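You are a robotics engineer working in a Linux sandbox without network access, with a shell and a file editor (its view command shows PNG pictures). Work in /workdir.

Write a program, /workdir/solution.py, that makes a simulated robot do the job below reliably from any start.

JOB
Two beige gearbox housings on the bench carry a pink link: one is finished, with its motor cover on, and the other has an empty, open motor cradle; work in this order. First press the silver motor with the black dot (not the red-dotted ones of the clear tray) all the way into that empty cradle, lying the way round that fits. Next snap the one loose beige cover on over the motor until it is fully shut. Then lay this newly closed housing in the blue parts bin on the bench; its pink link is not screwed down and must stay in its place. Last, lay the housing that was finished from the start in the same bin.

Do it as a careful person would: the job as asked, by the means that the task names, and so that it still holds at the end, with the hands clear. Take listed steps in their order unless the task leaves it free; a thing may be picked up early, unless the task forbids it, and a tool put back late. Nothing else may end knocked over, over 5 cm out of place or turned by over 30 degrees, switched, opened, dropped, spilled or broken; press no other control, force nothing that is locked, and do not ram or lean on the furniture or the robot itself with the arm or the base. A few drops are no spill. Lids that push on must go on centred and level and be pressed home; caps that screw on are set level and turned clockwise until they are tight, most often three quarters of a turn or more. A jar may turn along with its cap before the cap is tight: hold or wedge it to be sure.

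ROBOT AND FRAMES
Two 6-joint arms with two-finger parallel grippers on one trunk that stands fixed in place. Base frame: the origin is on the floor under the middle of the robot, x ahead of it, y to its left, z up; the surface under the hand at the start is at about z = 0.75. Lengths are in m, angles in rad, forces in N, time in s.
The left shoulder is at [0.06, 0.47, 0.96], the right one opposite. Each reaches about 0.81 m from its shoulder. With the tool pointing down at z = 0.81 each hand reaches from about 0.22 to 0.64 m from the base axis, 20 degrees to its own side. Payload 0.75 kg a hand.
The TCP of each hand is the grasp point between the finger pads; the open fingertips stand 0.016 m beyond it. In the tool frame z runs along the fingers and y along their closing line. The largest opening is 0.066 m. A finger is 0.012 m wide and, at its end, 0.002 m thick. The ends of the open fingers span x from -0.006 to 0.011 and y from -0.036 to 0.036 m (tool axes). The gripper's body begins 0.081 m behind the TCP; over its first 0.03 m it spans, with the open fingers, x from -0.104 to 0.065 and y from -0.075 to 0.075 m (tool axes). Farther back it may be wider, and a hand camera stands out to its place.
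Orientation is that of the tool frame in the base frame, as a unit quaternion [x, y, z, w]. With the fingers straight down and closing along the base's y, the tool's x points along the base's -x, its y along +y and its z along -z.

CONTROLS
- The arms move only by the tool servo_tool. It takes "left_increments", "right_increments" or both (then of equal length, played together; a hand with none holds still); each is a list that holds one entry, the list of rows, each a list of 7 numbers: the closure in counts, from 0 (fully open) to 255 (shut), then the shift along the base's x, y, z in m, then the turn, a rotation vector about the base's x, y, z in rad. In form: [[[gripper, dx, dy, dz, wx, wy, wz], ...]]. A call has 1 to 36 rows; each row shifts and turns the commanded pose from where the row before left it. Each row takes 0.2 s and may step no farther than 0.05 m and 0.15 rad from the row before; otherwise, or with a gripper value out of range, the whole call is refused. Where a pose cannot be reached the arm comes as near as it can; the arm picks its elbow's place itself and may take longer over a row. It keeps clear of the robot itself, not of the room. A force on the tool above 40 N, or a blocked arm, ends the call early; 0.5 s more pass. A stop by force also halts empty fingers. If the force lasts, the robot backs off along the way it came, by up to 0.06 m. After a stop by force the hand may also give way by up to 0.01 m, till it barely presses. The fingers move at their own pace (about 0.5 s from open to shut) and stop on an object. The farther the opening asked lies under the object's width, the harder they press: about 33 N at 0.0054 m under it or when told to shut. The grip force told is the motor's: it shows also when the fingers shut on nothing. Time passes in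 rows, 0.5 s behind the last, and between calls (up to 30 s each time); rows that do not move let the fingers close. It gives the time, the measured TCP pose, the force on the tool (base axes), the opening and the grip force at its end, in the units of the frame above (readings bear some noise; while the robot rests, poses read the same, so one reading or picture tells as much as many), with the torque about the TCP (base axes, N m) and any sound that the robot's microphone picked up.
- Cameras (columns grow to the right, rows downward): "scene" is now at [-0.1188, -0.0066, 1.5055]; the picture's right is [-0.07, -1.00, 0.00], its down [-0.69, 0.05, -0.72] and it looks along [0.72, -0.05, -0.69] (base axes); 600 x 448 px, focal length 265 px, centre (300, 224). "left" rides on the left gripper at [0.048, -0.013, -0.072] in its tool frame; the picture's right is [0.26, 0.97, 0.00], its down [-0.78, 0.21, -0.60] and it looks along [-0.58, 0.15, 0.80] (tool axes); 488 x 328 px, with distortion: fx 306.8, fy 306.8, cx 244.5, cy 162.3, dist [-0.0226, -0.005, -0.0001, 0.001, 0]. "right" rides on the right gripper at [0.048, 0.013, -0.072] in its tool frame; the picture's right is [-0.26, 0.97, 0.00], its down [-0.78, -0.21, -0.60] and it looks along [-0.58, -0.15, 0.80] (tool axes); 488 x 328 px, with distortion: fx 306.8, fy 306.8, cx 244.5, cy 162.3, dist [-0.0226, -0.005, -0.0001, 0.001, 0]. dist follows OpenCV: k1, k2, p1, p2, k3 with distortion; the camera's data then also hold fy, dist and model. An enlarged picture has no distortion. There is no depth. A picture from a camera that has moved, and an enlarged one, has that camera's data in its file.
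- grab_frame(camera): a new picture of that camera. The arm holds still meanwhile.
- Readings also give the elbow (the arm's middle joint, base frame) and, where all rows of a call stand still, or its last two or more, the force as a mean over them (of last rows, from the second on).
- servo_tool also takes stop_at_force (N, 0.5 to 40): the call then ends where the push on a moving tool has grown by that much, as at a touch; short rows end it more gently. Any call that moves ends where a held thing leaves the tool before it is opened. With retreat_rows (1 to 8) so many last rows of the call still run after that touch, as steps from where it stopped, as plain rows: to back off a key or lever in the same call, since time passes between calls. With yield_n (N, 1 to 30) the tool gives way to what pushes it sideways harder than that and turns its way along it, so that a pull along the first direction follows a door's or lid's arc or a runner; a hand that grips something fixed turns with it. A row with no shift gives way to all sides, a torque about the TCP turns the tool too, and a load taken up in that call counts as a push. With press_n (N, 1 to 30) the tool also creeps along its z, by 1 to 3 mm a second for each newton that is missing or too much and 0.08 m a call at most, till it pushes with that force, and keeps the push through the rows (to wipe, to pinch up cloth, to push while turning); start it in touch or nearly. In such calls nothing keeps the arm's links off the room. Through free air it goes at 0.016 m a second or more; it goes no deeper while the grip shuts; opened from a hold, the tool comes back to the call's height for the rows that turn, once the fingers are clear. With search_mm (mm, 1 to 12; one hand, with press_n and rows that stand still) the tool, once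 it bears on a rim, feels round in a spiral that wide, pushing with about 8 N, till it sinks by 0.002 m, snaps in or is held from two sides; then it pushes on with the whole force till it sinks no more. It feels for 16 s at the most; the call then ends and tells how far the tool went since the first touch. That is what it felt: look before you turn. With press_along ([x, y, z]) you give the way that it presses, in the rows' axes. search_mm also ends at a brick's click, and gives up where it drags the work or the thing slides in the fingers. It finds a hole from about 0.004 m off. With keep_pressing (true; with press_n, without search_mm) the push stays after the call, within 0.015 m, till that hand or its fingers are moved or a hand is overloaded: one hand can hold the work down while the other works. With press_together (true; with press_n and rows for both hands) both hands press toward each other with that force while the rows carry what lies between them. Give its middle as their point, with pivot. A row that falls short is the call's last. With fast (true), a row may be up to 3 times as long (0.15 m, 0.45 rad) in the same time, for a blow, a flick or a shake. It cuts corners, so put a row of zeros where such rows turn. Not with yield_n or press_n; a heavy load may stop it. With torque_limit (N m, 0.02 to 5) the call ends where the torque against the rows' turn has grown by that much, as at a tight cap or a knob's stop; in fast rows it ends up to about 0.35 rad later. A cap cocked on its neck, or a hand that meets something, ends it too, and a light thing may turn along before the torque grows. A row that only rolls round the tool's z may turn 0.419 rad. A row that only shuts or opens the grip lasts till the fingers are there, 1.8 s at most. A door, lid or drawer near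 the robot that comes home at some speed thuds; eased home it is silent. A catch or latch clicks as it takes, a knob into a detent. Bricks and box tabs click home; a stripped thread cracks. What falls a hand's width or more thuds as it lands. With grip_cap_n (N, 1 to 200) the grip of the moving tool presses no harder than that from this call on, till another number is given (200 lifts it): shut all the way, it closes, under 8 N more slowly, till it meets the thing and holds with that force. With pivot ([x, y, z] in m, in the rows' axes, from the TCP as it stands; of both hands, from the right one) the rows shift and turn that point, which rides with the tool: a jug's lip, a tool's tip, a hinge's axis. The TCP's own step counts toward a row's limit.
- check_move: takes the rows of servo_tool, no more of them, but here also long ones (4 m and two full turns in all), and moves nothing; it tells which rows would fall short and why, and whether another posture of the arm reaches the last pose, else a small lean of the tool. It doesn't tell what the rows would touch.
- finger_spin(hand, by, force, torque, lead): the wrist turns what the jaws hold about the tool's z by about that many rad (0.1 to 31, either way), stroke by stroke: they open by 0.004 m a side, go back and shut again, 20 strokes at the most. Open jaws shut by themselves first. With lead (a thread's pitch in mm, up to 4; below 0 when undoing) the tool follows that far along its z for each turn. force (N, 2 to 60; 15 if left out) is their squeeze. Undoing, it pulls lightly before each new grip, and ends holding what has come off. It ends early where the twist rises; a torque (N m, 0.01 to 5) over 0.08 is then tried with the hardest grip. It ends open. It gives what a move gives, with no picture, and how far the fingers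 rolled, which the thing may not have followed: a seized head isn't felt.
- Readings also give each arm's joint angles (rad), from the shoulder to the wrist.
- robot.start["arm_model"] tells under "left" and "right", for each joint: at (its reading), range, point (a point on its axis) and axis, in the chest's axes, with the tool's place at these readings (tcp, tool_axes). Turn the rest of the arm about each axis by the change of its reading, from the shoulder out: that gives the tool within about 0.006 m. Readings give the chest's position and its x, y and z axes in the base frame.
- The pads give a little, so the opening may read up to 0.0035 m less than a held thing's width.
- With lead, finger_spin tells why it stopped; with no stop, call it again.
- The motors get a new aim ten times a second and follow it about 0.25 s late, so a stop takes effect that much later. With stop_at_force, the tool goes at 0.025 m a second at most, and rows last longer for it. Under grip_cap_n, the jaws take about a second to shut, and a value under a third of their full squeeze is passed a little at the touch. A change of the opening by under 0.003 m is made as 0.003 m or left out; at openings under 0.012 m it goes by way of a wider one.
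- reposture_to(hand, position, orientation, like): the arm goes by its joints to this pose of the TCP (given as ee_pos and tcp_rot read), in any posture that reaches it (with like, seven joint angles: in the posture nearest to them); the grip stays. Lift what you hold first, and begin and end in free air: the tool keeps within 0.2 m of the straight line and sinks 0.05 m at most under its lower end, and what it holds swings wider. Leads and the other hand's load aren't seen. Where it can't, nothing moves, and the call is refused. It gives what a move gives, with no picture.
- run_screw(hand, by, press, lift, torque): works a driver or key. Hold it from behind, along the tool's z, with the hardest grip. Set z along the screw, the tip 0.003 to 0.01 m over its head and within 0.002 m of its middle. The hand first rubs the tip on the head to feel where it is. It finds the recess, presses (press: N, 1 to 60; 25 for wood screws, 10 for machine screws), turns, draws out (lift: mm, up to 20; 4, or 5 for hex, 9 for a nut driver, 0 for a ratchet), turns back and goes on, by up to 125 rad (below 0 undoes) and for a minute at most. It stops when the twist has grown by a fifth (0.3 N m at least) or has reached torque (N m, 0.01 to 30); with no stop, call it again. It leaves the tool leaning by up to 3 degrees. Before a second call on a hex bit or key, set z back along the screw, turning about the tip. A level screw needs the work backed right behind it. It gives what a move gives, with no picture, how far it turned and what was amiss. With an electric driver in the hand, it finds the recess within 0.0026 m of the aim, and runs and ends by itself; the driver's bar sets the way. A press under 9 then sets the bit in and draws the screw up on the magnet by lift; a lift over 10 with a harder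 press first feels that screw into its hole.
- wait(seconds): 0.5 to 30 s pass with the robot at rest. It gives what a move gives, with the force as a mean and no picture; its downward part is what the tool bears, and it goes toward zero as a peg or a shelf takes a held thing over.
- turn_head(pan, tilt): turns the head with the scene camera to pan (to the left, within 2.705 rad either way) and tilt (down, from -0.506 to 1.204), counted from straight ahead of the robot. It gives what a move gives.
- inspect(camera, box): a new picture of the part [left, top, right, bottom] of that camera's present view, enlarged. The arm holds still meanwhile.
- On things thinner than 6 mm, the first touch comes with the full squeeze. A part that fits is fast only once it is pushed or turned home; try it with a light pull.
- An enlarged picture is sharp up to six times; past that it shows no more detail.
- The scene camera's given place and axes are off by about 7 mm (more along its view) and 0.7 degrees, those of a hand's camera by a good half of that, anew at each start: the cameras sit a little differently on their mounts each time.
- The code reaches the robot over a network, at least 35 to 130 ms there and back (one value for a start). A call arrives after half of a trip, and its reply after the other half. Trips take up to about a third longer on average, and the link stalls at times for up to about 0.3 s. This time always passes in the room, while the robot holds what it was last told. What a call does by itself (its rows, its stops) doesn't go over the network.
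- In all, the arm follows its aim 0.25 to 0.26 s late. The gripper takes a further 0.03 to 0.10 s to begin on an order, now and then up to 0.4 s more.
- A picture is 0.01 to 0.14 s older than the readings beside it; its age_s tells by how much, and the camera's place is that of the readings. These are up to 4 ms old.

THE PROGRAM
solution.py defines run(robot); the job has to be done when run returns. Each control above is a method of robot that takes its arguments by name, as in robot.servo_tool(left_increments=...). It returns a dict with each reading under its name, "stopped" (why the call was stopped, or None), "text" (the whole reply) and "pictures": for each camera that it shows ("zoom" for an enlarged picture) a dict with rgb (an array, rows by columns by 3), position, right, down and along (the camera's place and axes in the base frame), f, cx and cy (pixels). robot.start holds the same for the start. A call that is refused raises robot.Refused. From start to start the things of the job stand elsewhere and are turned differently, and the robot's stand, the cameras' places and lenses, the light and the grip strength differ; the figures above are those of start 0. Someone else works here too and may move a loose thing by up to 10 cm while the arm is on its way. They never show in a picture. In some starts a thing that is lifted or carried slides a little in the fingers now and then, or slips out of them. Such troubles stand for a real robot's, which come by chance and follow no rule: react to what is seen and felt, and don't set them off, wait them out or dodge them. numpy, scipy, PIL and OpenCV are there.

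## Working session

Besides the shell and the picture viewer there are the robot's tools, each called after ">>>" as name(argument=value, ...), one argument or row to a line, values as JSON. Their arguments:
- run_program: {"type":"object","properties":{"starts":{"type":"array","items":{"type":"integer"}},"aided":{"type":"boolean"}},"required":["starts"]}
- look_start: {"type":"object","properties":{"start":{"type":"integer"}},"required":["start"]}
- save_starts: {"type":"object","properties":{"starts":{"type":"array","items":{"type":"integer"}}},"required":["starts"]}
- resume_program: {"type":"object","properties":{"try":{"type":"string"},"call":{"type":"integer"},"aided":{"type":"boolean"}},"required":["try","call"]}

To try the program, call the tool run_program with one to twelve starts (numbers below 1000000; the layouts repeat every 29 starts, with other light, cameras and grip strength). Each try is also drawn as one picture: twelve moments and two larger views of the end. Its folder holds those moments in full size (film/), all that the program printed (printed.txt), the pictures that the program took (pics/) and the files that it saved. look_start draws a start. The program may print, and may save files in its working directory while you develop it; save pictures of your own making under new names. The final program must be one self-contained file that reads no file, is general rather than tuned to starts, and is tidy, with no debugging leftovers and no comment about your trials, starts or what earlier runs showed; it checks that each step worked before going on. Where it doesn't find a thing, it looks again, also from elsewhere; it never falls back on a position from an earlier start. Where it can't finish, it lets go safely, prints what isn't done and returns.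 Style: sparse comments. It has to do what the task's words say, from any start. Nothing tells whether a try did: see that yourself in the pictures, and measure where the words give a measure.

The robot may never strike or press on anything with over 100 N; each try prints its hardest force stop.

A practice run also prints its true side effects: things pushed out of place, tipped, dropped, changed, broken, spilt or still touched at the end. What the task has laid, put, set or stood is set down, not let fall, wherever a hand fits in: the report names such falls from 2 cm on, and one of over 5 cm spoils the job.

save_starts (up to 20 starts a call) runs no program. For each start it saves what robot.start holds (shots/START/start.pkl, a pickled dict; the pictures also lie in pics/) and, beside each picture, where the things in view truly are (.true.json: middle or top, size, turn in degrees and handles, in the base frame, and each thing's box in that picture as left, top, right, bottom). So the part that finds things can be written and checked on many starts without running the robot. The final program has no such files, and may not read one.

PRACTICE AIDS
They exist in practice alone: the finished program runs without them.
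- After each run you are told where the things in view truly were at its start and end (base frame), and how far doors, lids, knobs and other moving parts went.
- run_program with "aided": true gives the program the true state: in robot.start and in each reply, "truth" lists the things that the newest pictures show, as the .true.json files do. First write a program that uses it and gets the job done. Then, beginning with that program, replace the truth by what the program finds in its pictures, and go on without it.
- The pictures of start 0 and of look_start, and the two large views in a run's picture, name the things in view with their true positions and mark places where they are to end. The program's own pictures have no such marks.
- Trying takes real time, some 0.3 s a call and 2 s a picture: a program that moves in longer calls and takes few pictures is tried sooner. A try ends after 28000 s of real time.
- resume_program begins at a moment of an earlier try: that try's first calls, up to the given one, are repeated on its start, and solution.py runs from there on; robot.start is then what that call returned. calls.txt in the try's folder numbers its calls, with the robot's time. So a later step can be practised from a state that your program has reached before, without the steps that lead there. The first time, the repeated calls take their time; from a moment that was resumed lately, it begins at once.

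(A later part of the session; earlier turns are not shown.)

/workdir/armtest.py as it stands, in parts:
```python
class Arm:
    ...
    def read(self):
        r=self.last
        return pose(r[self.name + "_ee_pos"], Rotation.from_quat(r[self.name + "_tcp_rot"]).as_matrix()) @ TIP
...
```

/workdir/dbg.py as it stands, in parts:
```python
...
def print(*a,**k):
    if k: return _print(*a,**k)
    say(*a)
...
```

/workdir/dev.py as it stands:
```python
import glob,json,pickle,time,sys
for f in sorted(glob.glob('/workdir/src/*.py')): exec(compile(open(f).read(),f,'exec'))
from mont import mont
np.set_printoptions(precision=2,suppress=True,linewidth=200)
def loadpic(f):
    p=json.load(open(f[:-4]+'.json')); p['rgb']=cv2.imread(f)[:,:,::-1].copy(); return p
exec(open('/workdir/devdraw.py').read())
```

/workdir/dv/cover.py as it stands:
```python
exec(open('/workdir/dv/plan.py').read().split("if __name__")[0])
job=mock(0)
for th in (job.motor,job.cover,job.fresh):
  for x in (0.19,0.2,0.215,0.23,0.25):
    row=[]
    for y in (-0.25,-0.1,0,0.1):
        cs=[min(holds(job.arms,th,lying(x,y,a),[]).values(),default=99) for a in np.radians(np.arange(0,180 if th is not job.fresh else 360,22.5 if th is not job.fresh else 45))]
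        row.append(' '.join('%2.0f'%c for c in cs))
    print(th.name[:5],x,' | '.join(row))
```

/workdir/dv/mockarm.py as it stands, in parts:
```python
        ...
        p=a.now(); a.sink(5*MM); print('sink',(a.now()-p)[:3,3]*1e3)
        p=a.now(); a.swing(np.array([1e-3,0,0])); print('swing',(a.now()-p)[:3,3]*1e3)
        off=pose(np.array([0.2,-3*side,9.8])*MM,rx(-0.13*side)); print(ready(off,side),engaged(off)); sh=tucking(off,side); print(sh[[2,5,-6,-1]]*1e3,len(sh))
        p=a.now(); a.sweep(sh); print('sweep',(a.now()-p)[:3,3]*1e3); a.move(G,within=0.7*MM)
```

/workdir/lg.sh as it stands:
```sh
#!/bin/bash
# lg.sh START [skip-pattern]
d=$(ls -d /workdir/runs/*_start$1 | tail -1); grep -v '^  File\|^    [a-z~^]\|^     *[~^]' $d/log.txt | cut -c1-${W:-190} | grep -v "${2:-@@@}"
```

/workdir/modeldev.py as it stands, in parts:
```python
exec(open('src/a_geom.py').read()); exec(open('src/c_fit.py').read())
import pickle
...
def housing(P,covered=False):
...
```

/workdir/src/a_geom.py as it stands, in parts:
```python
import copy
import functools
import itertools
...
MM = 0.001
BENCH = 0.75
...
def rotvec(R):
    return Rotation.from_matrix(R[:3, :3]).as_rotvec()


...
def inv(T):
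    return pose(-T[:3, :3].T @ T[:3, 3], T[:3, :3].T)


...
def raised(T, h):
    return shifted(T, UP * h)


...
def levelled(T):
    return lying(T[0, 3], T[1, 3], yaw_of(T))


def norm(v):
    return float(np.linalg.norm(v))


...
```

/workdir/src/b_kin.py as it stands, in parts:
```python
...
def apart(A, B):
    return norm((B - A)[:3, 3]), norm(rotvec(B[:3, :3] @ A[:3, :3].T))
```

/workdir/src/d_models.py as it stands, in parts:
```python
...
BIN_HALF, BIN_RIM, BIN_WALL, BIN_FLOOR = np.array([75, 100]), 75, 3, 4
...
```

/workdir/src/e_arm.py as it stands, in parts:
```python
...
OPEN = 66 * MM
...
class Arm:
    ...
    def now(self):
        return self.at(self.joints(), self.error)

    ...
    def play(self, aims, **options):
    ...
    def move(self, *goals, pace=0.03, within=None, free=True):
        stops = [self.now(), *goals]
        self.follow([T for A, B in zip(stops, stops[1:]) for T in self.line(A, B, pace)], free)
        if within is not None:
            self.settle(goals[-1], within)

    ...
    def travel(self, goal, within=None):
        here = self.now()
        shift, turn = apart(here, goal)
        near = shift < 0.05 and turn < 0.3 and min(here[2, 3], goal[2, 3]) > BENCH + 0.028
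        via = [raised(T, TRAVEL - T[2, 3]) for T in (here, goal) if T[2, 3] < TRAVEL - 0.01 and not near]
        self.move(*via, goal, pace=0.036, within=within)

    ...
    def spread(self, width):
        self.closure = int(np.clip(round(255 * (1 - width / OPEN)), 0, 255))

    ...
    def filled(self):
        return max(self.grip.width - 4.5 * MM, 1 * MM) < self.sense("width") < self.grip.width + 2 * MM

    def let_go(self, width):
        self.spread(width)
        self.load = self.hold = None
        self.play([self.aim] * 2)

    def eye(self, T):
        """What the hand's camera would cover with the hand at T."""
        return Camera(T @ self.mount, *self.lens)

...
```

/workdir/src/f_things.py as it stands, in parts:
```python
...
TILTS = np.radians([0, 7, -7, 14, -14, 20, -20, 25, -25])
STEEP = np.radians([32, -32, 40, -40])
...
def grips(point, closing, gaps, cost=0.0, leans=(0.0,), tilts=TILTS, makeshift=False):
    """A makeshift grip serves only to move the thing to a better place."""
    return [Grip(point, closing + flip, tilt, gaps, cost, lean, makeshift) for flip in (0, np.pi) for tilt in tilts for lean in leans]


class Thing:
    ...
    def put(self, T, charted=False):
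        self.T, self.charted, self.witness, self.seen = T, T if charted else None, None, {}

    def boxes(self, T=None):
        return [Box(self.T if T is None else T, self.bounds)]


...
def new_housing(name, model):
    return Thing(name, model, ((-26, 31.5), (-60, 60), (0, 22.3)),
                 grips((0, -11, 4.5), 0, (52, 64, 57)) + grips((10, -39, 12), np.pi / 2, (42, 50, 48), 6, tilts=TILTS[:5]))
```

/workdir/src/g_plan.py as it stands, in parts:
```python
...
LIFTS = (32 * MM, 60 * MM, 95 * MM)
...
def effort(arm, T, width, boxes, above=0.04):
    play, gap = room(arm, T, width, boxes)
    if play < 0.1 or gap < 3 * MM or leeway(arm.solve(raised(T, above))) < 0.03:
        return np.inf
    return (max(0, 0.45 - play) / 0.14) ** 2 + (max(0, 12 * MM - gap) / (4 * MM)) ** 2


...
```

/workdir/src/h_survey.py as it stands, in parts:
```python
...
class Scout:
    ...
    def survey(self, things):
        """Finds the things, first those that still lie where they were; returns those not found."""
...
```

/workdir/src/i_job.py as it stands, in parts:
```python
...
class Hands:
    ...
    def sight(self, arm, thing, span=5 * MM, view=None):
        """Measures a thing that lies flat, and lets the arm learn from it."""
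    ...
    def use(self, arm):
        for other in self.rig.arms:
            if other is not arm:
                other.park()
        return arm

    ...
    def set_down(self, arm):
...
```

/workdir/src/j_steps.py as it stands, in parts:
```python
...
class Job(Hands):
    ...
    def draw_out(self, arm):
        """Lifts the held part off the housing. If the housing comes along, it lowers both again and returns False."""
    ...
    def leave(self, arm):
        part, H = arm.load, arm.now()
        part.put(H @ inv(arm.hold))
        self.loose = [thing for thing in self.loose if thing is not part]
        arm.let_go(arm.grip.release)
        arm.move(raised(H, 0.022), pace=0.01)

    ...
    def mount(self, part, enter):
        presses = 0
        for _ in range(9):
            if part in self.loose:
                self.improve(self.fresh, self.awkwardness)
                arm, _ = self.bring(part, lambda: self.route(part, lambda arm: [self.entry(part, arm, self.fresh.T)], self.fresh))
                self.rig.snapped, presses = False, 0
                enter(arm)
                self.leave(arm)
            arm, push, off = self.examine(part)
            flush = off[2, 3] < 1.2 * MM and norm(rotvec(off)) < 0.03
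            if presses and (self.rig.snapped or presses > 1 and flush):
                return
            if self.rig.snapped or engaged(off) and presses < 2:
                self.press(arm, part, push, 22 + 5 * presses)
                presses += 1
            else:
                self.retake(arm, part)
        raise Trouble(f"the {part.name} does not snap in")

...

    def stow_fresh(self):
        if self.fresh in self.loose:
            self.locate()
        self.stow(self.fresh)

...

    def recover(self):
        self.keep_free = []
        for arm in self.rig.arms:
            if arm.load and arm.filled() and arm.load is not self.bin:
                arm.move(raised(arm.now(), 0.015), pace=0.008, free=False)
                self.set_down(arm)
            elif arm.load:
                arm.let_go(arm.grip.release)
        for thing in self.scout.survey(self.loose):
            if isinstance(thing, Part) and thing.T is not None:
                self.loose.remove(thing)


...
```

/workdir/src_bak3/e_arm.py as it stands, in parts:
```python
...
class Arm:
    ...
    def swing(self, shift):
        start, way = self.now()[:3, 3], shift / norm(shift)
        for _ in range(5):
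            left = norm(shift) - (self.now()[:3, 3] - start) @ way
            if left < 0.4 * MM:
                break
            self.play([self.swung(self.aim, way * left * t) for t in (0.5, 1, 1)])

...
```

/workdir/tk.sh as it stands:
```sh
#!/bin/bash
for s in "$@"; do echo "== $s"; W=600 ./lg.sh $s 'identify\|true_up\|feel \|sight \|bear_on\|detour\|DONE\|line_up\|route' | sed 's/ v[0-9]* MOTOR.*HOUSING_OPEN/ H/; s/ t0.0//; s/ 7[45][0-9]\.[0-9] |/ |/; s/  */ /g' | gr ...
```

```bash
cd /workdir; python3 - <<'E'
p='src/f_things.py'; s=open(p).read()
s=s.replace('''                 grips((0, -11, 4.5), 0, (52, 64, 57)) + grips((10, -39, 12), np.pi / 2, (42, 50, 48), 6, tilts=TILTS[:5]))''',
'''                 grips((0, -11, 4.5), 0, (52, 64, 57))
                 + grips((10, -39, 12), np.pi / 2, (42, 50, 48), 6, tilts=TILTS[:5])
                 + grips((10, -39, 13), np.pi / 2, (42, 50, 48), 8, tilts=np.r_[TILTS[5:], STEEP], makeshift=True))''')
open(p,'w').write(s)
p='src/j_steps.py'; s=open(p).read()
s=s.replace('''            flush = off[2, 3] < 1.2 * MM and norm(rotvec(off)) < 0.03
            if presses and (self.rig.snapped or presses > 1 and flush):
                return
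''','''            flush = off[2, 3] < 1.3 * MM and norm(rotvec(off)) < 0.05
            if presses > 3 - flush - self.rig.snapped * (1 + flush):
                self.rig.snapped = False
                return
''')
s=s.replace('''            if presses > 3 - flush - self.rig.snapped * (1 + flush):
''','''            if presses > 0 and flush and self.rig.snapped or presses > 1 and (flush or self.rig.snapped):
''')
a=s.index('    def recover(self):')
s=s[:a]+'''    # ------------------------------------------------------------ mishaps

    def free_hands(self):
        for arm in self.rig.arms:
            thing = arm.load
            if thing and thing is not self.bin and arm.filled():
                if isinstance(thing, Part) and apart(arm.now(), self.fresh.T @ thing.seat)[0] < 0.018 and not self.draw_out(arm):
                    self.leave(arm)
                    continue
                arm.move(raised(arm.now(), 0.015), pace=0.008, free=False)
                self.set_down(arm)
            elif arm.closure == 255:
                if thing:
                    thing.put(levelled(arm.now() @ inv(arm.hold)))
                arm.let_go(arm.grip.release)

    def recover(self):
        """Empties the hands and finds the things again. What is not on the bench is looked for where it was going."""
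        self.keep_free = []
        self.free_hands()
        for thing in self.scout.survey(self.loose):
            if isinstance(thing, Part) and thing.T is not None and self.fresh.T is not None:
                self.loose.remove(thing)
            elif thing is not self.bin and thing.T is not None and self.bin.T is not None and self.bin.covers(thing.T):
                self.find_in_bin(thing)

    def manage(self, step, tries=8):
        for attempt in range(tries):
            try:
                if attempt:
                    self.recover()
                step()
                return True
            except Trouble as trouble:
                print(trouble)
        return False

    def give_up(self):
        if not self.manage(self.free_hands, 2):
            for arm in self.rig.arms:
                self.manage(arm.lower_and_open, 1)
        if not self.manage(self.return_bin, 3):
            for arm in self.rig.arms:
                self.manage(arm.park, 1)


def run(robot):
    job = Job(robot)
    steps = [(job.prepare, "find the parts"),
             (job.seat_motor, "press the motor into the cradle"),
             (job.snap_cover, "snap the cover on"),
             (job.stow_fresh, "lay the newly closed housing in the bin"),
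             (job.stow_finished, "lay the finished housing in the bin"),
             (job.return_bin, "put the bin back and draw the hands away")]
    while steps and job.manage(steps[0][0]):
        steps.pop(0)
    if steps:
        job.give_up()
        print("Not done:", "; ".join(what for _, what in steps))
'''
s=s.replace('''    def stow_fresh(self):''','''    def find_in_bin(self, housing):
        """Measures a housing that has slipped out of the fingers over the bin."""
        T = raised(levelled(housing.T), BIN_FLOOR * MM)
        arm, grip = min(itertools.product(self.arms, housing.grips[:2 * len(TILTS)]), key=lambda way: (
            way[1].cost + effort(way[0], raised(T @ way[1].G, LIFTS[-1]), OPEN, self.boxes(housing), 0)))
        self.use(arm).spread(OPEN)
        arm.travel(raised(T @ grip.G, LIFTS[-1]))
        self.loose.remove(housing)
        self.bin.contents[housing] = inv(self.bin.T) @ T
        housing.put(T)
        self.sight(arm, housing, 0.04)
        self.bin.contents[housing] = inv(self.bin.T) @ housing.T

    def stow_fresh(self):''')
open(p,'w').write(s)
p='src/f_things.py'; s=open(p).read()
s=s.replace('''    def boxes(self, T=None):
        (x, y), z, T''','''    def covers(self, T):
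        return np.all(np.abs((inv(self.T) @ T)[:2, 3]) < BIN_HALF * MM)

    def boxes(self, T=None):
        (x, y), z, T''')
open(p,'w').write(s)
p='src/e_arm.py'; s=open(p).read()
s=s.replace('''    def eye(self, T):''','''    def lower_and_open(self):
        """Goes straight down until the load rests on something, and lets go."""
        if self.load:
            drop = (self.now() @ inv(self.hold))[2, 3] - BENCH
            with contextlib.suppress(Trouble):
                self.play([raised(self.aim, -drop - 4 * MM)], stop_at_force=15)
            self.let_go(self.grip.release)

    def eye(self, T):''')
open(p,'w').write(s)
p='src/a_geom.py'; s=open(p).read()
s=s.replace('import copy\n','import contextlib\nimport copy\n')
open(p,'w').write(s)
p='dv/mockarm.py'; s=open(p).read()
s=s.replace("        p=a.now(); a.swing(np.array([1e-3,0,0])); print('swing',(a.now()-p)[:3,3]*1e3)\n","")
open(p,'w').write(s)
E
python3 dv/mockarm.py; ./mk.sh dbg.py; python3 dv/cover.py | tail -5
```

```text
[-0.16  0.1  -0.03]
sink [-1.44 -1.72 -4.87]
True False
[[ 0.15  3.   -0.08]
 [-0.08  5.98 -0.1 ]
 [-0.64  9.94 -0.72]
 [-1.34 14.89 -3.8 ]] 15
sweep [-0.99 15.7  -3.82]
sink [-1.37 -1.62 -4.59]
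True False
[[ -0.45  -3.    -0.08]
 [ -0.16  -5.94  -0.1 ]
 [  0.72  -9.82  -0.72]
 [  1.82 -14.67  -3.8 ]] 15
sweep [  1.5  -15.51  -3.77]
1875 solution.py
housi 0.19 13  9  5 15 18 99 99 99 | 13  9  5 15 18 99 99 99 | 13  9  5 15 18 99 99 99 | 13  9  5 15 18 99 99 99
housi 0.2 11  7  3  9 16 99 99 99 | 11  7  3  9 16 99 99 99 | 11  7  3  9 16 99 99 99 | 11  7  3  9 16 99 99 99
housi 0.215  7  4  1  3 11 99  4 22 |  7  3  1  3 11 99  4 22 |  7  3  1  3 11 99  4 22 |  7  3  1  3 11 99  4 22
housi 0.23  7  2  1  0  7  4  1  3 |  6  0  0  0  7  3  1  3 |  6  0  0  0  7  3  2  3 |  6  0  0  0  7  3  1  3
housi 0.25  1  2  0  0  1  2  1  0 |  1  0  0  0  1  0  0  0 |  1  0  0  0  1  0  0  0 |  1  0  0  0  1  0  0  0
```

>>> run_program(
  starts=[60,62,64,66],
)

```text
start 60: the program ran to its end; ended at 484 s after 303 calls; force stops 0; side effects: none; picture: runs/033_start60/film.png
truly, at the start (base frame, m): black-dotted motor middle [0.374, 0.051, 0.757], turned -110.0 degrees; motor cradle of the housing with a loose link top [0.269, -0.161, 0.752], turned 163.0 degrees; housing with a loose link middle [0.264, -0.122, 0.761], turned 163.0 degrees; pin bin top [0.57, 0.089, 0.754], turned -87.0 degrees; closed motor housing middle [0.258, 0.227, 0.761], turned -110.0 degrees; crank link middle [0.269, 0.209, 0.767], turned -110.0 degrees; reject dish middle [0.54, -0.115, 0.762], turned 90.0 degrees; motor cover middle [0.298, 0.216, 0.767], turned -110.0 degrees; washer-head screw middle [0.271, 0.219, 0.766], turned -110.0 degrees; toy motor middle [0.297, 0.23, 0.759], turned -110.0 degrees; motor cover middle [0.42, 0.15, 0.756], turned 90.0 degrees; marker pen middle [0.61, -0.12, 0.759], turned 102.0 degrees; pin bin middle [0.57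, 0.089, 0.787], turned -87.0 degrees; parts scale middle [0.595, -0.32, 0.759], turned 90.0 degrees
truly, at the end (base frame, m): black-dotted motor middle [0.55, 0.048, 0.763], turned -178.0 degrees; motor cradle of the housing with a loose link top [0.55, 0.048, 0.756], turned -178.0 degrees; housing with a loose link middle [0.533, 0.084, 0.765], turned -178.0 degrees; pin bin top [0.57, 0.09, 0.754], turned -88.0 degrees; closed motor housing middle [0.602, 0.095, 0.765], turned -178.0 degrees; bare housing middle [0.559, 0.547, 0.761], turned 94.0 degrees; ink pad middle [0.575, -0.575, 0.758], turned 90.0 degrees; bare housing middle [0.564, 0.615, 0.761], turned 87.0 degrees; bare housing middle [0.561, 0.296, 0.761], turned 81.0 degrees; parts scale middle [0.595, -0.32, 0.759], turned 90.0 degrees; screw tray middle [0.615, 0.425, 0.758], turned 93.0 degrees; rubber stamp middle [0.65, -0.47, 0.789], turned -180.0 degrees

start 62: the program ran to its end; ended at 633 s after 377 calls; force stops 0; side effects: none; picture: runs/033_start62/film.png
truly, at the start (base frame, m): black-dotted motor middle [0.357, 0.087, 0.757], turned 142.0 degrees; motor cradle of the housing with a loose link top [0.336, -0.123, 0.752], turned 116.0 degrees; housing with a loose link middle [0.362, -0.093, 0.761], turned 116.0 degrees; pin bin top [0.575, 0.035, 0.754], turned 11.0 degrees; closed motor housing middle [0.391, 0.292, 0.761], turned 76.0 degrees; motor cover middle [0.35, 0.299, 0.767], turned 76.0 degrees; washer-head screw middle [0.376, 0.299, 0.766], turned 76.0 degrees; crank link middle [0.378, 0.309, 0.767], turned 76.0 degrees; toy motor middle [0.352, 0.285, 0.759], turned 76.0 degrees; crank link middle [0.341, -0.088, 0.767], turned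 116.0 degrees; motor cover middle [0.42, 0.1, 0.756], turned 90.0 degrees; bare housing middle [0.561, 0.246, 0.761], turned 81.0 degrees; screw tray middle [0.615, 0.375, 0.758], turned 93.0 degrees; pin bin middle [0.575, 0.035, 0.787], turned 11.0 degrees; reject dish middle [0.54, -0.165, 0.762], turned 90.0 degrees; bare housing middle [0.559, 0.498, 0.761], turned 94.0 degrees
truly, at the end (base frame, m): black-dotted motor middle [0.612, 0.012, 0.763], turned -80.0 degrees; motor cradle of the housing with a loose link top [0.612, 0.012, 0.756], turned -80.0 degrees; housing with a loose link middle [0.579, -0.009, 0.765], turned -80.0 degrees; pin bin top [0.575, 0.028, 0.754], turned 10.0 degrees; closed motor housing middle [0.568, 0.058, 0.765], turned -80.0 degrees; bare housing middle [0.559, 0.498, 0.761], turned 94.0 degrees; bare housing middle [0.564, 0.565, 0.761], turned 87.0 degrees; parts scale middle [0.595, -0.37, 0.759], turned 90.0 degrees; screw tray middle [0.615, 0.375, 0.758], turned 93.0 degrees; ink pad middle [0.575, -0.625, 0.758], turned 90.0 degrees; bare housing middle [0.561, 0.246, 0.761], turned 81.0 degrees; rubber stamp middle [0.65, -0.52, 0.789], turned -180.0 degrees; reject dish middle [0.54, -0.165, 0.762], turned 90.0 degrees; parts scale tare button middle [0.681, -0.315, 0.769], slid to -0.0 (shut 0.0, open 0.002)
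truly, parts that move: parts scale tare button slides from 0 (shut) to 2 (open) mm: -0 at the start, -0 to -0 on the way, -0 at the end

start 64: the program ran to its end; ended at 488 s after 342 calls; force stops 0; side effects: none; picture: runs/033_start64/film.png
truly, at the start (base frame, m): black-dotted motor middle [0.231, -0.066, 0.757], turned -134.0 degrees; motor cradle of the housing with a loose link top [0.279, -0.215, 0.752], turned -19.0 degrees; housing with a loose link middle [0.282, -0.254, 0.761], turned -19.0 degrees; pin bin top [0.542, 0.018, 0.754], turned 178.0 degrees; closed motor housing middle [0.342, 0.238, 0.761], turned 96.0 degrees; motor cover middle [0.37, 0.05, 0.756], turned 90.0 degrees; motor cover middle [0.301, 0.231, 0.767], turned 96.0 degrees; toy motor middle [0.307, 0.218, 0.759], turned 96.0 degrees; washer-head screw middle [0.326, 0.239, 0.766], turned 96.0 degrees; crank link middle [0.324, 0.249, 0.767], turned 96.0 degrees; bare housing middle [0.511, 0.196, 0.761], turned 81.0 degrees; pin bin middle [0.542, 0.018, 0.787], turned 178.0 degrees; reject dish middle [0.49, -0.215, 0.762], turned 90.0 degrees; marker pen middle [0.56, -0.22, 0.759], turned 102.0 degrees; screw tray middle [0.565, 0.325, 0.758], turned 93.0 degrees; parts scale middle [0.545, -0.42, 0.759], turned 90.0 degrees
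truly, at the end (base frame, m): black-dotted motor middle [0.574, -0.006, 0.763], turned -92.0 degrees; motor cradle of the housing with a loose link top [0.574, -0.006, 0.756], turned -92.0 degrees; housing with a loose link middle [0.537, -0.02, 0.765], turned -92.0 degrees; pin bin top [0.542, 0.015, 0.754], turned 178.0 degrees; closed motor housing middle [0.543, 0.056, 0.765], turned 88.0 degrees; bare housing middle [0.509, 0.448, 0.761], turned 94.0 degrees; bare housing middle [0.514, 0.515, 0.761], turned 87.0 degrees; parts scale middle [0.545, -0.42, 0.759], turned 90.0 degrees; screw tray middle [0.565, 0.325, 0.758], turned 93.0 degrees; rubber stamp middle [0.6, -0.57, 0.789], turned -180.0 degrees; reject dish middle [0.49, -0.215, 0.762], turned 90.0 degrees; ink pad middle [0.526, -0.675, 0.758], turned 90.0 degrees; bare housing middle [0.511, 0.196, 0.761], turned 81.0 degrees; parts scale tare button middle [0.631, -0.365, 0.769], slid to -0.0 (shut 0.0, open 0.002); screwdriver power supply middle [0.53, 0.74, 0.78], turned 90.0 degrees; marker pen middle [0.56, -0.22, 0.759], turned 102.0 degrees
truly, parts that move: parts scale tare button slides from 0 (shut) to 2 (open) mm: -0 at the start, -0 to -0 on the way, -0 at the end

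start 66: the program ran to its end; ended at 985 s after 710 calls; force stops 0; side effects: none; picture: runs/033_start66/film.png
truly, at the start (base frame, m): black-dotted motor middle [0.29, -0.114, 0.757], turned 8.0 degrees; motor cradle of the housing with a loose link top [0.31, -0.258, 0.752], turned 130.0 degrees; housing with a loose link middle [0.328, -0.223, 0.761], turned 130.0 degrees; pin bin top [0.57, -0.06, 0.754], turned 90.0 degrees; closed motor housing middle [0.283, 0.198, 0.761], turned -27.0 degrees; motor cover middle [0.42, 0.05, 0.756], turned 90.0 degrees; crank link middle [0.302, 0.206, 0.767], turned -27.0 degrees; motor cover middle [0.299, 0.236, 0.767], turned -27.0 degrees; toy motor middle [0.285, 0.237, 0.759], turned -27.0 degrees; pin bin middle [0.57, -0.06, 0.787], turned 90.0 degrees; bare housing middle [0.561, 0.196, 0.761], turned 81.0 degrees; reject dish middle [0.54, -0.215, 0.762], turned 90.0 degrees; marker pen middle [0.61, -0.22, 0.759], turned 102.0 degrees; screw tray middle [0.615, 0.325, 0.758], turned 93.0 degrees
truly, at the end (base frame, m): black-dotted motor middle [0.294, -0.148, 0.757], turned 121.0 degrees; motor cradle of the housing with a loose link top [0.29, -0.266, 0.752], turned 130.0 degrees; housing with a loose link middle [0.308, -0.231, 0.761], turned 130.0 degrees; pin bin top [0.57, -0.06, 0.754], turned 90.0 degrees; closed motor housing middle [0.283, 0.198, 0.761], turned -27.0 degrees; motor cover middle [0.299, 0.236, 0.767], turned -27.0 degrees; toy motor middle [0.285, 0.237, 0.759], turned -27.0 degrees; crank link middle [0.3, -0.229, 0.764], turned 116.0 degrees; crank link middle [0.302, 0.206, 0.767], turned -27.0 degrees; bare housing middle [0.559, 0.447,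 0.761], turned 94.0 degrees; bare housing middle [0.564, 0.515, 0.761], turned 87.0 degrees; parts scale middle [0.595, -0.42, 0.759], turned 90.0 degrees; screw tray middle [0.615, 0.325, 0.758], turned 93.0 degrees; rubber stamp middle [0.65, -0.57, 0.789], turned -180.0 degrees; reject dish middle [0.54, -0.215, 0.762], turned 90.0 degrees; ink pad middle [0.575, -0.675, 0.758], turned 90.0 degrees
truly, parts that move: parts scale tare button slides from 0 (shut) to 2 (open) mm: -0 at the start, -0 to -0 on the way, -0 at the end
```

```bash
cd /workdir; ./tk.sh 60 62 64 66 | cut -c1-120
```

```text
== 60
 97.6 take motor width 0.0188 hold (0.4 0.9 6.4 | -92.8 t7.0) cpu 5.3
 110.7 lay left (330.0 -0.0 | -90.0) 
 136.8 take motor width 0.0188 hold (-0.2 -1.1 7.0 | -91.0 t6.8) 
 153.1 gauge [-0.3 -1.8 9.4] [-6.5 0.3 0.3] H(265.3 -122.3 | 163.4) H 0.78/202 
 157.4 gauge [-0.7 -0.1 5.5] [-3.9 0.5 0.4] H(262.9 -130.7 | 163.2) H 0.82/182 
 161.2 leave 0.0228 
 162.5 examine motor right [-0.1 0.1 0.4] [ 0. 0.2 -0.2] snapped=False v28 HOUSING_OPEN 0.94/268 MOTOR 0.89/280 
 170.5 !! None ['heard: snap']
 173.6 examine motor right [-0.1 -0.3 -1.3] [-0.2 0.1 -0.2] snapped=True v29 HOUSING_OPEN 0.90/296 MOTOR 0.88/280 
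 194.4 take cover width 0.0513 hold (-0.2 -7.2 6.5 | 87.1 t6.9) cpu 4.0
 216.1 lay left (290.0 -0.0 | 60.0) 
 246.3 take cover width 0.0513 hold (1.1 -6.5 7.6 | 166.8 t0.4) 
 258.2 gauge [ 0.1 -0.5 7.9] [ 0.4 -0.3 0.2] H(260.6 -132.7 | 163.8) v36 COVER 0.70/309 tips 0.82/309 HOUSING_OPEN 0.86/
 261.7 leave 0.0593 
 263.1 examine cover right [ 0. -0.9 -0.5] [-1. -0.9 0.4] snapped=False v37 HOUSING_BASE 0.93/147 COVER 0.82/343 
 268.3 !! None ['heard: snap']
 275.5 examine cover right [ 0. -0.2 -0.6] [-1.1 -1. 0.5] snapped=True v38 HOUSING_BASE 0.96/161 COVER 0.82/343 
 298.4 take blue bin width 0.0027 hold (0.3 98.8 59.0 | -1.3 t6.8) 
 307.0 slide_bin (424.0 88.0 | 92.6) -> (420.7 85.8 750.0 | 92.1 t0.0) 
 307.0 glance (421.5 83.3 | 92.2 t0.5) v46 BIN 0.53/337 
 331.8 take housing width 0.051 hold (0.4 -11.5 4.4 | -155.4 t0.2) cpu 5.6
 347.4 lay right (290.0 -100.0 | 180.0) 
 373.7 take housing width 0.0512 hold (-0.4 -11.0 4.9 | -90.4 t14.1) 
 379.7 glance (421.7 83.3 | 92.1 t0.5) v53 BIN 0.65/337 
 396.9 lay left (385.9 79.4 | -178.2) 
 396.9 glance (421.7 83.2 | 92.1 t0.5) v56 BIN 0.64/337 
 419.7 take finished width 0.051 hold (0.7 -10.7 5.3 | -18.0 t0.4) 
 429.2 glance (421.8 83.4 | 92.1 t0.6) v60 BIN 0.64/337 
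 448.4 lay left (454.9 90.0 | -177.9) 
 468.0 take blue bin width 0.0027 hold (-0.1 98.0 59.5 | 4.5 t7.2) 
 476.7 slide_bin (571.4 87.6 | 92.0) -> (571.2 87.3 750.0 | 91.9 t0.0) 
== 62
 93.2 take TROUBLE the motor is not where it was v19 MOTOR 0.27/115
 93.2 seat_motor TROUBLE the motor is not where it was v19 MOTOR 0.27/115
 93.2 the motor is not where it was
 122.4 take motor width 0.0186 hold (0.1 0.1 5.9 | 63.0 t0.1) cpu 6.3
 136.1 lay left (290.0 50.0 | 120.0) 
 170.7 take motor width 0.0188 hold (1.0 -0.2 7.6 | -148.0 t0.2) 
 197.8 gauge [-1. -3.1 7.6] [-7.3 0.4 -0.3] H(358.5 -94.1 | 116.1) H 0.88/75 
 212.6 gauge [-1. -3.9 8.4] [-6.9 0.5 -0.1] H(358.7 -94.2 | 116.0) H 0.94/78 
 217.6 gauge [-1.4 0.2 6.6] [-3.1 0.7 0.1] H(348.0 -100.2 | 115.3) H 0.92/64 
 220.7 leave 0.0228 
 222.2 examine motor right [0.1 0.4 0.6] [0. 0.2 0. ] snapped=False v40 HOUSING_OPEN 0.96/212 MOTOR 0.92/301 
 236.6 !! None ['heard: snap']
 239.8 examine motor right [-0. 0.2 -0.6] [-0.1 0.3 0. ] snapped=True v41 HOUSING_OPEN 0.93/256 MOTOR 0.90/301 
 271.6 take cover width 0.0513 hold (-0.9 -7.3 6.5 | -143.7 t0.2) cpu 3.7
 284.8 lay left (290.0 -0.0 | 90.0) 
 325.9 take cover width 0.0513 hold (0.5 -7.1 8.2 | 6.2 t0.2) 
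 337.7 gauge [-0.7 -0. 6.8] [-0.2 0.3 -0.1] H(348.7 -100.0 | 115.0) v48 COVER 0.71/308 HOUSING_OPEN 0.89/199 
 343.2 gauge [ 0.6 -0. 7.8] [ 0. -0.5 0.3] H(349.0 -100.5 | 115.0) v49 COVER 0.71/308 tips 0.93/310 HOUSING_OPEN 0.90/20
 346.8 leave 0.0593 
 348.2 examine cover right [ 0.5 -0.3 -0.5] [-0.3 -0.5 0.3] snapped=False v50 HOUSING_BASE 0.95/202 COVER 0.87/343 
 353.8 !! None ['heard: snap']
 361.5 examine cover right [ 0. -0.3 -0.7] [-0.6 -0.4 0.3] snapped=True v51 HOUSING_BASE 0.94/209 COVER 0.85/343 
 399.6 take housing width 0.0509 hold (-0.4 -10.6 4.6 | 39.6 t0.2) cpu 7.9
 416.8 lay right (290.0 -100.0 | -150.0) 
 434.4 take blue bin width 0.0027 hold (-73.7 0.8 59.6 | 90.5 t20.0) 
 443.8 slide_bin (415.0 34.9 | 11.4) -> (418.8 30.8 750.0 | 11.1 t0.0) 
 443.8 glance (422.9 34.2 | 11.6 t1.0) v62 BIN 0.60/357 
 477.5 take housing width 0.0509 hold (0.3 -10.5 4.6 | -89.8 t13.9) 
 482.2 glance (423.4 32.4 | 11.2 t0.9) v66 BIN 0.64/357 
 495.4 lay right (422.8 -1.7 | -78.9) 
 495.4 glance (422.6 32.4 | 11.3 t0.3) v69 BIN 0.60/357 
 527.3 take finished width 0.0509 hold (-0.2 -11.2 4.0 | -55.7 t0.4) 
 530.2 !! stopped in row 6 (left hand): the held thing left the tool; the commanded pose is now the measured one []
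 530.2 stow_finished TROUBLE the left arm stopped: stopped in row 6 (left hand): the held thing left the tool; the comma
 530.2 the left arm stopped: stopped in row 6 (left hand): the held thing left the tool; the commanded pose is now the m
 535.2 glance (418.3 31.8 | 11.4 t1.4) v76 BIN 0.61/357 
 560.6 take finished width 0.0509 hold (0.3 -10.8 4.5 | 145.4 t0.1) 
 572.9 glance (422.7 32.4 | 11.3 t0.2) v80 BIN 0.63/357 
 588.4 lay left (409.7 64.4 | -78.6) 
 616.0 take blue bin width 0.0029 hold (-73.5 0.1 58.9 | 91.4 t19.9) 
 625.2 slide_bin (568.2 31.3 | 10.6) -> (568.3 24.9 750.0 | 10.2 t0.0) 
== 64
 95.6 take TROUBLE the motor is not where it was v36 MOTOR 0.01/192
 95.6 seat_motor TROUBLE the motor is not where it was v36 MOTOR 0.01/192
 95.6 the motor is not where it was
 126.2 take motor width 0.0187 hold (-0.4 -0.4 6.3 | 167.2 t17.8) cpu 3.3
 146.0 lay right (290.0 -100.0 | -90.0) 
 157.5 take motor width 0.0187 hold (0.1 -0.9 6.0 | 87.8 t7.0) 
 176.5 gauge [-0.3 2.5 9.4] [ 7.7 0.7 -0.1] H(286.8 -250.4 | -18.5) H 0.74/57 
 181.3 gauge [1. 0.6 5.8] [ 4.1 0.4 -1.2] H(283.4 -263.4 | -17.0) H 0.87/64 
 184.2 leave 0.0228 
 185.6 examine motor right [-0.2 0.2 0.5] [-0.3 0. 0. ] snapped=False v53 HOUSING_OPEN 0.95/234 MOTOR 0.91/301 
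 194.8 !! None ['heard: snap']
 197.8 examine motor right [-0.1 0.2 -0.8] [-0.2 0.1 0.1] snapped=True v54 HOUSING_OPEN 0.96/236 MOTOR 0.86/280 
 220.3 take cover width 0.0513 hold (-0.8 -7.2 6.3 | -114.9 t0.3) cpu 3.8
 231.9 lay left (290.0 -0.0 | 90.0) 
 267.0 take cover width 0.0513 hold (0.1 -7.2 7.3 | -120.9 t0.4) 
 276.9 gauge [-0.1 -1. 7.7] [ 0.1 0. -0.9] H(286.7 -263.6 | -16.0) v61 COVER 0.77/276 HOUSING_OPEN 1.00/34 
 282.9 gauge [ 0.2 -0.4 7.5] [ 0.6 -0.3 -0.9] H(286.6 -263.7 | -16.1) v62 COVER 0.79/277 HOUSING_OPEN 0.97/30 
 285.7 leave 0.0592 
 286.9 examine cover right [ 0. -0.5 -0.6] [ 0.2 -0.2 -0.3] snapped=False v63 HOUSING_BASE 1.00/41 COVER 0.96/313 
 292.0 !! None ['heard: snap']
 298.2 examine cover right [ 0.2 -0.1 -0.6] [-0.1 -0.2 -0.2] snapped=True v64 HOUSING_BASE 1.00/35 COVER 0.96/313 
 336.8 take blue bin width 0.0027 hold (72.6 0.7 59.7 | -89.2 t14.2) 
 345.1 slide_bin (403.3 20.8 | 177.8) -> (400.9 23.6 750.0 | 178.5 t0.0) 
 345.1 glance (401.7 20.8 | 178.3 t0.4) v72 BIN 0.78/357 
 372.9 take housing width 0.051 hold (-0.3 -9.7 5.5 | 87.6 t0.3) 
 384.6 glance (402.3 22.7 | 178.1 t0.8) v76 BIN 0.83/356 
 400.1 lay right (391.8 -12.9 | -91.5) 
 400.1 glance (401.4 23.0 | 178.2 t0.7) v79 BIN 0.84/357 
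 428.0 take finished width 0.051 hold (0.2 -11.1 4.6 | -26.0 t0.2) 
 438.8 glance (401.4 20.6 | 178.3 t0.6) v83 BIN 0.88/357 
 456.2 lay left (402.6 61.7 | 88.6) 
 472.4 take blue bin width 0.0027 hold (72.7 0.1 59.5 | -86.4 t14.1) 
 480.8 slide_bin (551.0 23.6 | 178.1) -> (551.3 20.8 750.0 | 178.0 t0.0) 
== 66
 87.3 take motor width 0.0188 hold (1.1 1.8 6.9 | -94.4 t7.3) 
 105.5 gauge [ 0.6 -3.5 9.9] [-6.7 -0.7 -0.1] H(325.8 -220.8 | 129.3) H 0.73/189 
 110.0 gauge [-2. 1.7 10.3] [-3. -0. 1.5] H(320.7 -226.8 | 127.8) H 0.76/166 
 123.2 gauge [-0.7 -3.8 9.7] [-7.3 0. 0.2] H(320.7 -227.1 | 127.8) H 0.70/197 
 128.1 gauge [-1.6 0.2 8. ] [-3.8 0.1 1.6] H(313.7 -234.2 | 126.3) H 0.78/170 
 132.0 gauge [-1.2 0.7 7.7] [-0.5 0.2 3.2] H(306.5 -241.2 | 124.5) H 0.79/162 
 134.9 leave 0.0227 
 136.2 examine motor right [-1. 1. 5.8] [ 7.2 -0.7 3. ] snapped=False v32 HOUSING_OPEN 0.92/292 MOTOR 0.91/280 
 154.4 leave 0.0227 
 155.6 examine motor right [-1. 0.9 5.9] [ 6.8 -1.4 2.6] snapped=False v34 HOUSING_OPEN 0.87/281 MOTOR 0.93/293 
 163.1 examine motor right [-1.1 0.9 5.8] [ 6.8 -0.1 3.1] snapped=False v35 HOUSING_OPEN 0.88/271 MOTOR 0.92/284 
 176.3 leave 0.0228 
 177.5 examine motor right [-1. 0.8 6. ] [ 6.5 -0.7 2.5] snapped=False v37 HOUSING_OPEN 0.82/273 MOTOR 0.92/301 
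 189.0 examine motor right [-1.1 1. 5.9] [ 7. -0.3 3. ] snapped=False v38 HOUSING_OPEN 0.88/268 MOTOR 0.92/284 
 204.2 leave 0.0227 
 205.3 examine TROUBLE the housing with the loose link is not where it was v40 HOUSING_OPEN 0.85/270
 205.3 seat_motor TROUBLE the housing with the loose link is not where it was v40 HOUSING_OPEN 0.85/270
 205.3 the housing with the loose link is not where it was
 255.7 examine motor right [-1. 0.8 6.3] [ 6.4 -2.4 2.5] snapped=False v65 HOUSING_OPEN 0.83/286 MOTOR 0.91/280 
 262.9 examine motor right [-1.1 0.8 5.7] [ 6.6 -0.2 3. ] snapped=False v66 HOUSING_OPEN 0.82/288 MOTOR 0.92/301 
 270.1 examine motor right [-1.1 0.9 5.9] [ 6.5 -0.4 2.9] snapped=False v67 HOUSING_OPEN 0.80/269 MOTOR 0.92/301 
 305.1 lay right (290.0 -150.0 | 120.0) 
 319.9 take motor width 0.0188 hold (-0.2 0.5 5.8 | -90.1 t7.0) 
 324.9 gauge TROUBLE the housing with the loose link is not where it was H 0.93/199
 324.9 seat_motor TROUBLE the housing with the loose link is not where it was H 0.93/199
 324.9 the housing with the loose link is not where it was
 341.3 lay right (289.9 -149.6 | 119.3) 
 428.6 take motor width 0.0188 hold (-0.1 -0.9 5.7 | -88.4 t6.7) 
 433.5 gauge TROUBLE the housing with the loose link is not where it was H 0.92/185
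 433.5 seat_motor TROUBLE the housing with the loose link is not where it was H 0.92/185
 433.5 the housing with the loose link is not where it was
 451.1 lay right (290.6 -147.6 | 119.3) 
 537.5 take motor width 0.0188 hold (0.1 -0.1 6.0 | -89.3 t6.9) 
 540.5 gauge TROUBLE the housing with the loose link is not where it was H 0.93/181
 540.5 seat_motor TROUBLE the housing with the loose link is not where it was H 0.93/181
 540.5 the housing with the loose link is not where it was
 558.9 lay right (290.9 -147.4 | 119.7) 
 640.7 take motor width 0.0188 hold (0.2 -0.3 6.2 | -91.3 t6.8) 
 645.7 gauge TROUBLE the housing with the loose link is not where it was H 0.95/195
 645.7 seat_motor TROUBLE the housing with the loose link is not where it was H 0.95/195
 645.7 the housing with the loose link is not where it was
 661.2 lay right (290.3 -147.6 | 119.8) 
 748.0 take motor width 0.0188 hold (0.8 -0.8 7.2 | -90.1 t6.8) 
 754.0 gauge TROUBLE the housing with the loose link is not where it was H 0.92/190
 754.0 seat_motor TROUBLE the housing with the loose link is not where it was H 0.92/190
 754.0 the housing with the loose link is not where it was
 773.5 lay right (289.5 -148.0 | 119.9) 
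 853.5 take motor width 0.0188 hold (-0.2 0.3 5.7 | -90.6 t7.1) 
 858.4 gauge TROUBLE the housing with the loose link is not where it was H 0.93/204
 858.4 seat_motor TROUBLE the housing with the loose link is not where it was H 0.93/204
 858.4 the housing with the loose link is not where it was
 875.8 lay right (287.1 -146.9 | 119.8) 
 960.3 take motor width 0.0188 hold (-0.6 0.0 6.4 | -89.9 t7.0) 
 965.2 gauge TROUBLE the housing with the loose link is not where it was H 0.94/190
 965.2 seat_motor TROUBLE the housing with the loose link is not where it was H 0.94/190
 965.2 the housing with the loose link is not where it was
 981.7 lay right (287.5 -146.1 | 120.0) 
 985.4 Not done: press the motor into the cradle; snap the cover on; lay the newly closed housing in the bin; lay the fi
```

View /workdir/runs/033_start60/film.png

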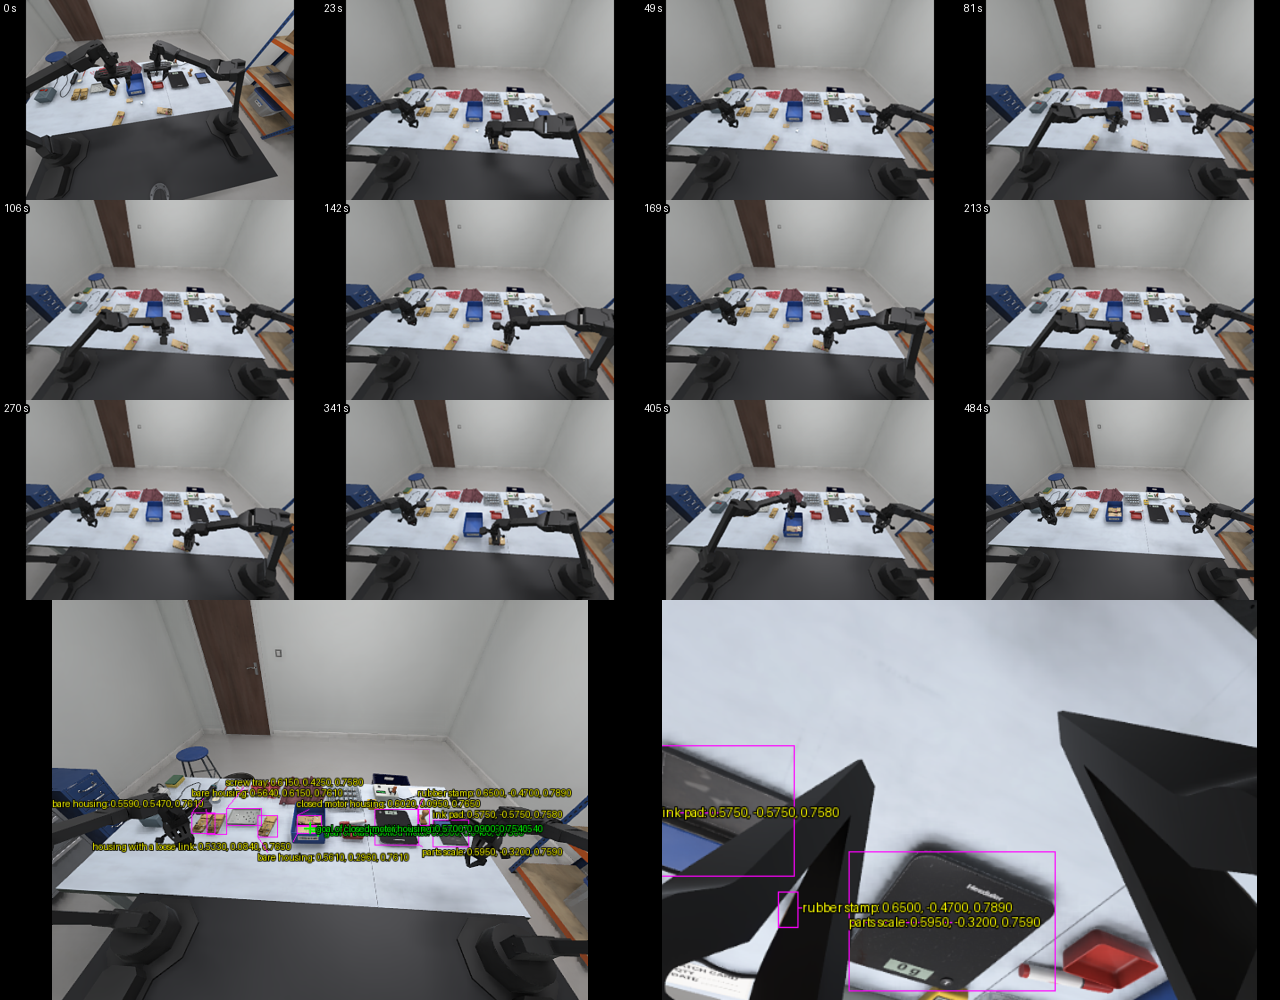

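```bash
cd /workdir; W=150 ./lg.sh 66 'identify\|true_up\|detour\|route' | awk '$1>100 && $1<206'; cat show.py; ls runs/033_start60 runs/033_start60/film
```

```text
 102.1 feel [ 0.17  1.76 -0.18] [-1.02  0.02  0.75] v23 MOTOR 0.79/150 
 102.1 sight right housing  (325.6 -220.9 750.2 | 129.4 t0.1) v23 MOTOR 0.79/150 HOUSING_OPEN 0.71/210 
 102.1 gauge [-0.4 -5.8 14.6] [-7.8 -0.3 -0.2] H(325.6 -220.9 750.2 | 129.4 t0.0) v23 MOTOR 0.79/150 HOUSING_OPEN 0.71/210 
 102.1 line_up wanted [-0.1 -6.3 14.4] [-8.2 -0.   0. ] 
 105.5 feel [ 0.08  1.65 -0.29] [-1.31  0.43  0.79] v24 MOTOR 0.80/149 
 105.5 sight right housing  (325.8 -220.7 750.0 | 129.3 t0.3) v24 MOTOR 0.80/149 HOUSING_OPEN 0.73/189 
 105.5 gauge [ 0.6 -3.5  9.9] [-6.7 -0.7 -0.1] H(325.8 -220.8 750.0 | 129.3 t0.0) v24 MOTOR 0.80/149 HOUSING_OPEN 0.73/189 
 110.0 feel [ 0.04  1.48 -0.64] [-1.6   0.32  0.71] v25 MOTOR 0.81/148 
 110.0 sight right housing  (320.7 -226.8 749.9 | 127.8 t0.1) v25 MOTOR 0.81/148 HOUSING_OPEN 0.76/166 
 110.0 gauge [-2.   1.7 10.3] [-3.  -0.   1.5] H(320.7 -226.8 749.9 | 127.8 t0.0) v25 MOTOR 0.81/148 HOUSING_OPEN 0.76/166 
 113.7 feel [ 0.05  1.6  -0.52] [-1.35  0.33  0.76] v27 MOTOR 0.82/150 
 113.7 sight right housing  (320.7 -226.8 749.7 | 127.9 t0.1) v27 MOTOR 0.82/150 HOUSING_OPEN 0.75/180 
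 113.7 gauge [-2.8  2.  19. ] [-3.2  0.   1.3] H(320.7 -226.8 749.7 | 127.9 t0.0) v27 MOTOR 0.82/150 HOUSING_OPEN 0.75/180 
 118.8 feel [ 0.06  1.81 -0.2 ] [-0.7   0.68  0.72] v28 MOTOR 0.78/149 
 118.8 sight right housing  (320.5 -226.8 750.2 | 128.1 t0.2) v28 MOTOR 0.78/149 HOUSING_OPEN 0.67/204 
 118.8 gauge [-0.6 -7.2 14.5] [-9.  -0.3 -0.3] H(320.5 -226.8 750.2 | 128.1 t0.0) v28 MOTOR 0.78/149 HOUSING_OPEN 0.67/204 
 118.8 line_up wanted [ 0.  -7.  14.6] [-8.2  0.   0. ] 
 123.2 feel [ 0.05  1.57 -0.45] [-1.35  0.41  0.52] v29 MOTOR 0.80/149 
 123.2 sight right housing  (320.7 -227.1 749.9 | 127.8 t0.2) v29 MOTOR 0.80/149 HOUSING_OPEN 0.70/197 
 123.2 gauge [-0.7 -3.8  9.7] [-7.3  0.   0.2] H(320.7 -227.1 749.9 | 127.8 t0.0) v29 MOTOR 0.80/149 HOUSING_OPEN 0.70/197 
 128.1 feel [ 0.06  1.76 -0.25] [-0.95  0.58  0.56] v30 MOTOR 0.82/149 
 128.1 sight right housing  (313.7 -234.2 749.9 | 126.3 t0.0) v30 MOTOR 0.82/149 HOUSING_OPEN 0.78/170 
 128.1 gauge [-1.6  0.2  8. ] [-3.8  0.1  1.6] H(313.7 -234.2 749.9 | 126.3 t0.0) v30 MOTOR 0.82/149 HOUSING_OPEN 0.78/170 
 132.0 feel [ 0.04  1.5  -0.62] [-1.51  0.38  0.56] v31 MOTOR 0.86/148 
 132.0 sight right housing  (306.5 -241.2 749.8 | 124.5 t0.1) v31 MOTOR 0.86/148 HOUSING_OPEN 0.79/162 
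 132.0 gauge [-1.2  0.7  7.7] [-0.5  0.2  3.2] H(306.5 -241.2 749.8 | 124.5 t0.0) v31 MOTOR 0.86/148 HOUSING_OPEN 0.79/162 
 134.9 leave 0.0227 
 136.2 sight right housing  (305.6 -240.5 749.7 | 124.0 t0.5) v32 HOUSING_OPEN 0.92/292 
 136.2 examine motor right [-1.   1.   5.8] [ 7.2 -0.7  3. ] snapped=False v32 HOUSING_OPEN 0.92/292 MOTOR 0.91/280 
 154.4 leave 0.0227 
 154.4 retake DONE 
 155.6 sight right housing  (303.5 -241.2 749.7 | 123.4 t0.3) v34 HOUSING_OPEN 0.87/281 
 155.6 examine motor right [-1.   0.9  5.9] [ 6.8 -1.4  2.6] snapped=False v34 HOUSING_OPEN 0.87/281 MOTOR 0.93/293 
 160.0 bear_on 0 [ 0.58 -0.17 -6.73] [-1.6, -2.76, 33.54] 
 163.1 sight right housing  (305.3 -239.4 749.6 | 123.3 t0.3) v35 HOUSING_OPEN 0.88/271 
 163.1 examine motor right [-1.1  0.9  5.8] [ 6.8 -0.1  3.1] snapped=False v35 HOUSING_OPEN 0.88/271 MOTOR 0.92/284 
 176.3 leave 0.0228 
 176.3 retake DONE 
 177.5 sight right housing  (301.6 -237.4 750.0 | 127.2 t0.2) v37 HOUSING_OPEN 0.82/273 
 177.5 examine motor right [-1.   0.8  6. ] [ 6.5 -0.7  2.5] snapped=False v37 HOUSING_OPEN 0.82/273 MOTOR 0.92/301 
 184.8 bear_on 0 [-0.12 -0.46 -6.55] [-3.72, -4.33, 26.25] 
 186.2 bear_on 3 [-0.37 -0.47 -6.03] [-0.96, -2.09, 30.59] 
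 189.0 sight right housing  (301.9 -237.2 750.0 | 127.1 t0.4) v38 HOUSING_OPEN 0.88/268 
 189.0 examine motor right [-1.1  1.   5.9] [ 7.  -0.3  3. ] snapped=False v38 HOUSING_OPEN 0.88/268 MOTOR 0.92/284 
 204.2 leave 0.0227 
 204.2 retake DONE 
 205.3 sight TROUBLE the housing with the loose link is not where it was v40 HOUSING_OPEN 0.85/270
 205.3 examine TROUBLE the housing with the loose link is not where it was v40 HOUSING_OPEN 0.85/270
 205.3 seat_motor TROUBLE the housing with the loose link is not where it was v40 HOUSING_OPEN 0.85/270
 205.3 the housing with the loose link is not where it was
import sys; sys.path.insert(0,'/workdir')
from dev import *
import glob as G
run=sorted(G.glob('/workdir/runs/*_start'+sys.argv[1]))[-1] if '_' not in sys.argv[1] else '/workdir/runs/'+sys.argv[1]
L=pickle.load(open(run+'/log.pkl','rb')); ims=[]; raw='raw' in sys.argv; a=[x for x in sys.argv[2:] if x!='raw']; s=float(a[0])
for k in a[1:]:
  for n in (range(int(k.split('-')[0]),int(k.split('-')[1])+1) if '-' in k else [int(k)]):
    r=L['views'][n]; v=View(r,r['T'],r['white']); fits=[]
    for name,(T,sc,c,h) in r['fits'].items():
        if name in globals() and not raw: fits.append((globals()[name],T)); v.hidden=np.unpackbits(h)[:v.hidden.size].reshape(v.hidden.shape) if len(fits)==1 else v.hidden&np.unpackbits(h)[:v.hidden.size].reshape(v.hidden.shape)
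    im=draw(v,fits,s); cv2.putText(im,str(n),(4,18),0,0.6,(0,255,255),2); ims.append(im)
mont(ims,'/workdir/v/a.png',min(len(ims),max(1,int(1600/ims[0].shape[1]))),1)
runs/033_start60:
calls.txt
film
film.png
log.pkl
log.txt
pics
printed.txt
solution.py

runs/033_start60/film:
00_0s.png
01_23s.png
02_49s.png
03_81s.png
04_106s.png
05_142s.png
06_169s.png
07_213s.png
08_270s.png
09_341s.png
10_405s.png
11_484s.png
```

```bash
cd /workdir; python3 show.py 66 0.8 25 30 31 32 33 39 raw
```

```text
(no output)
```

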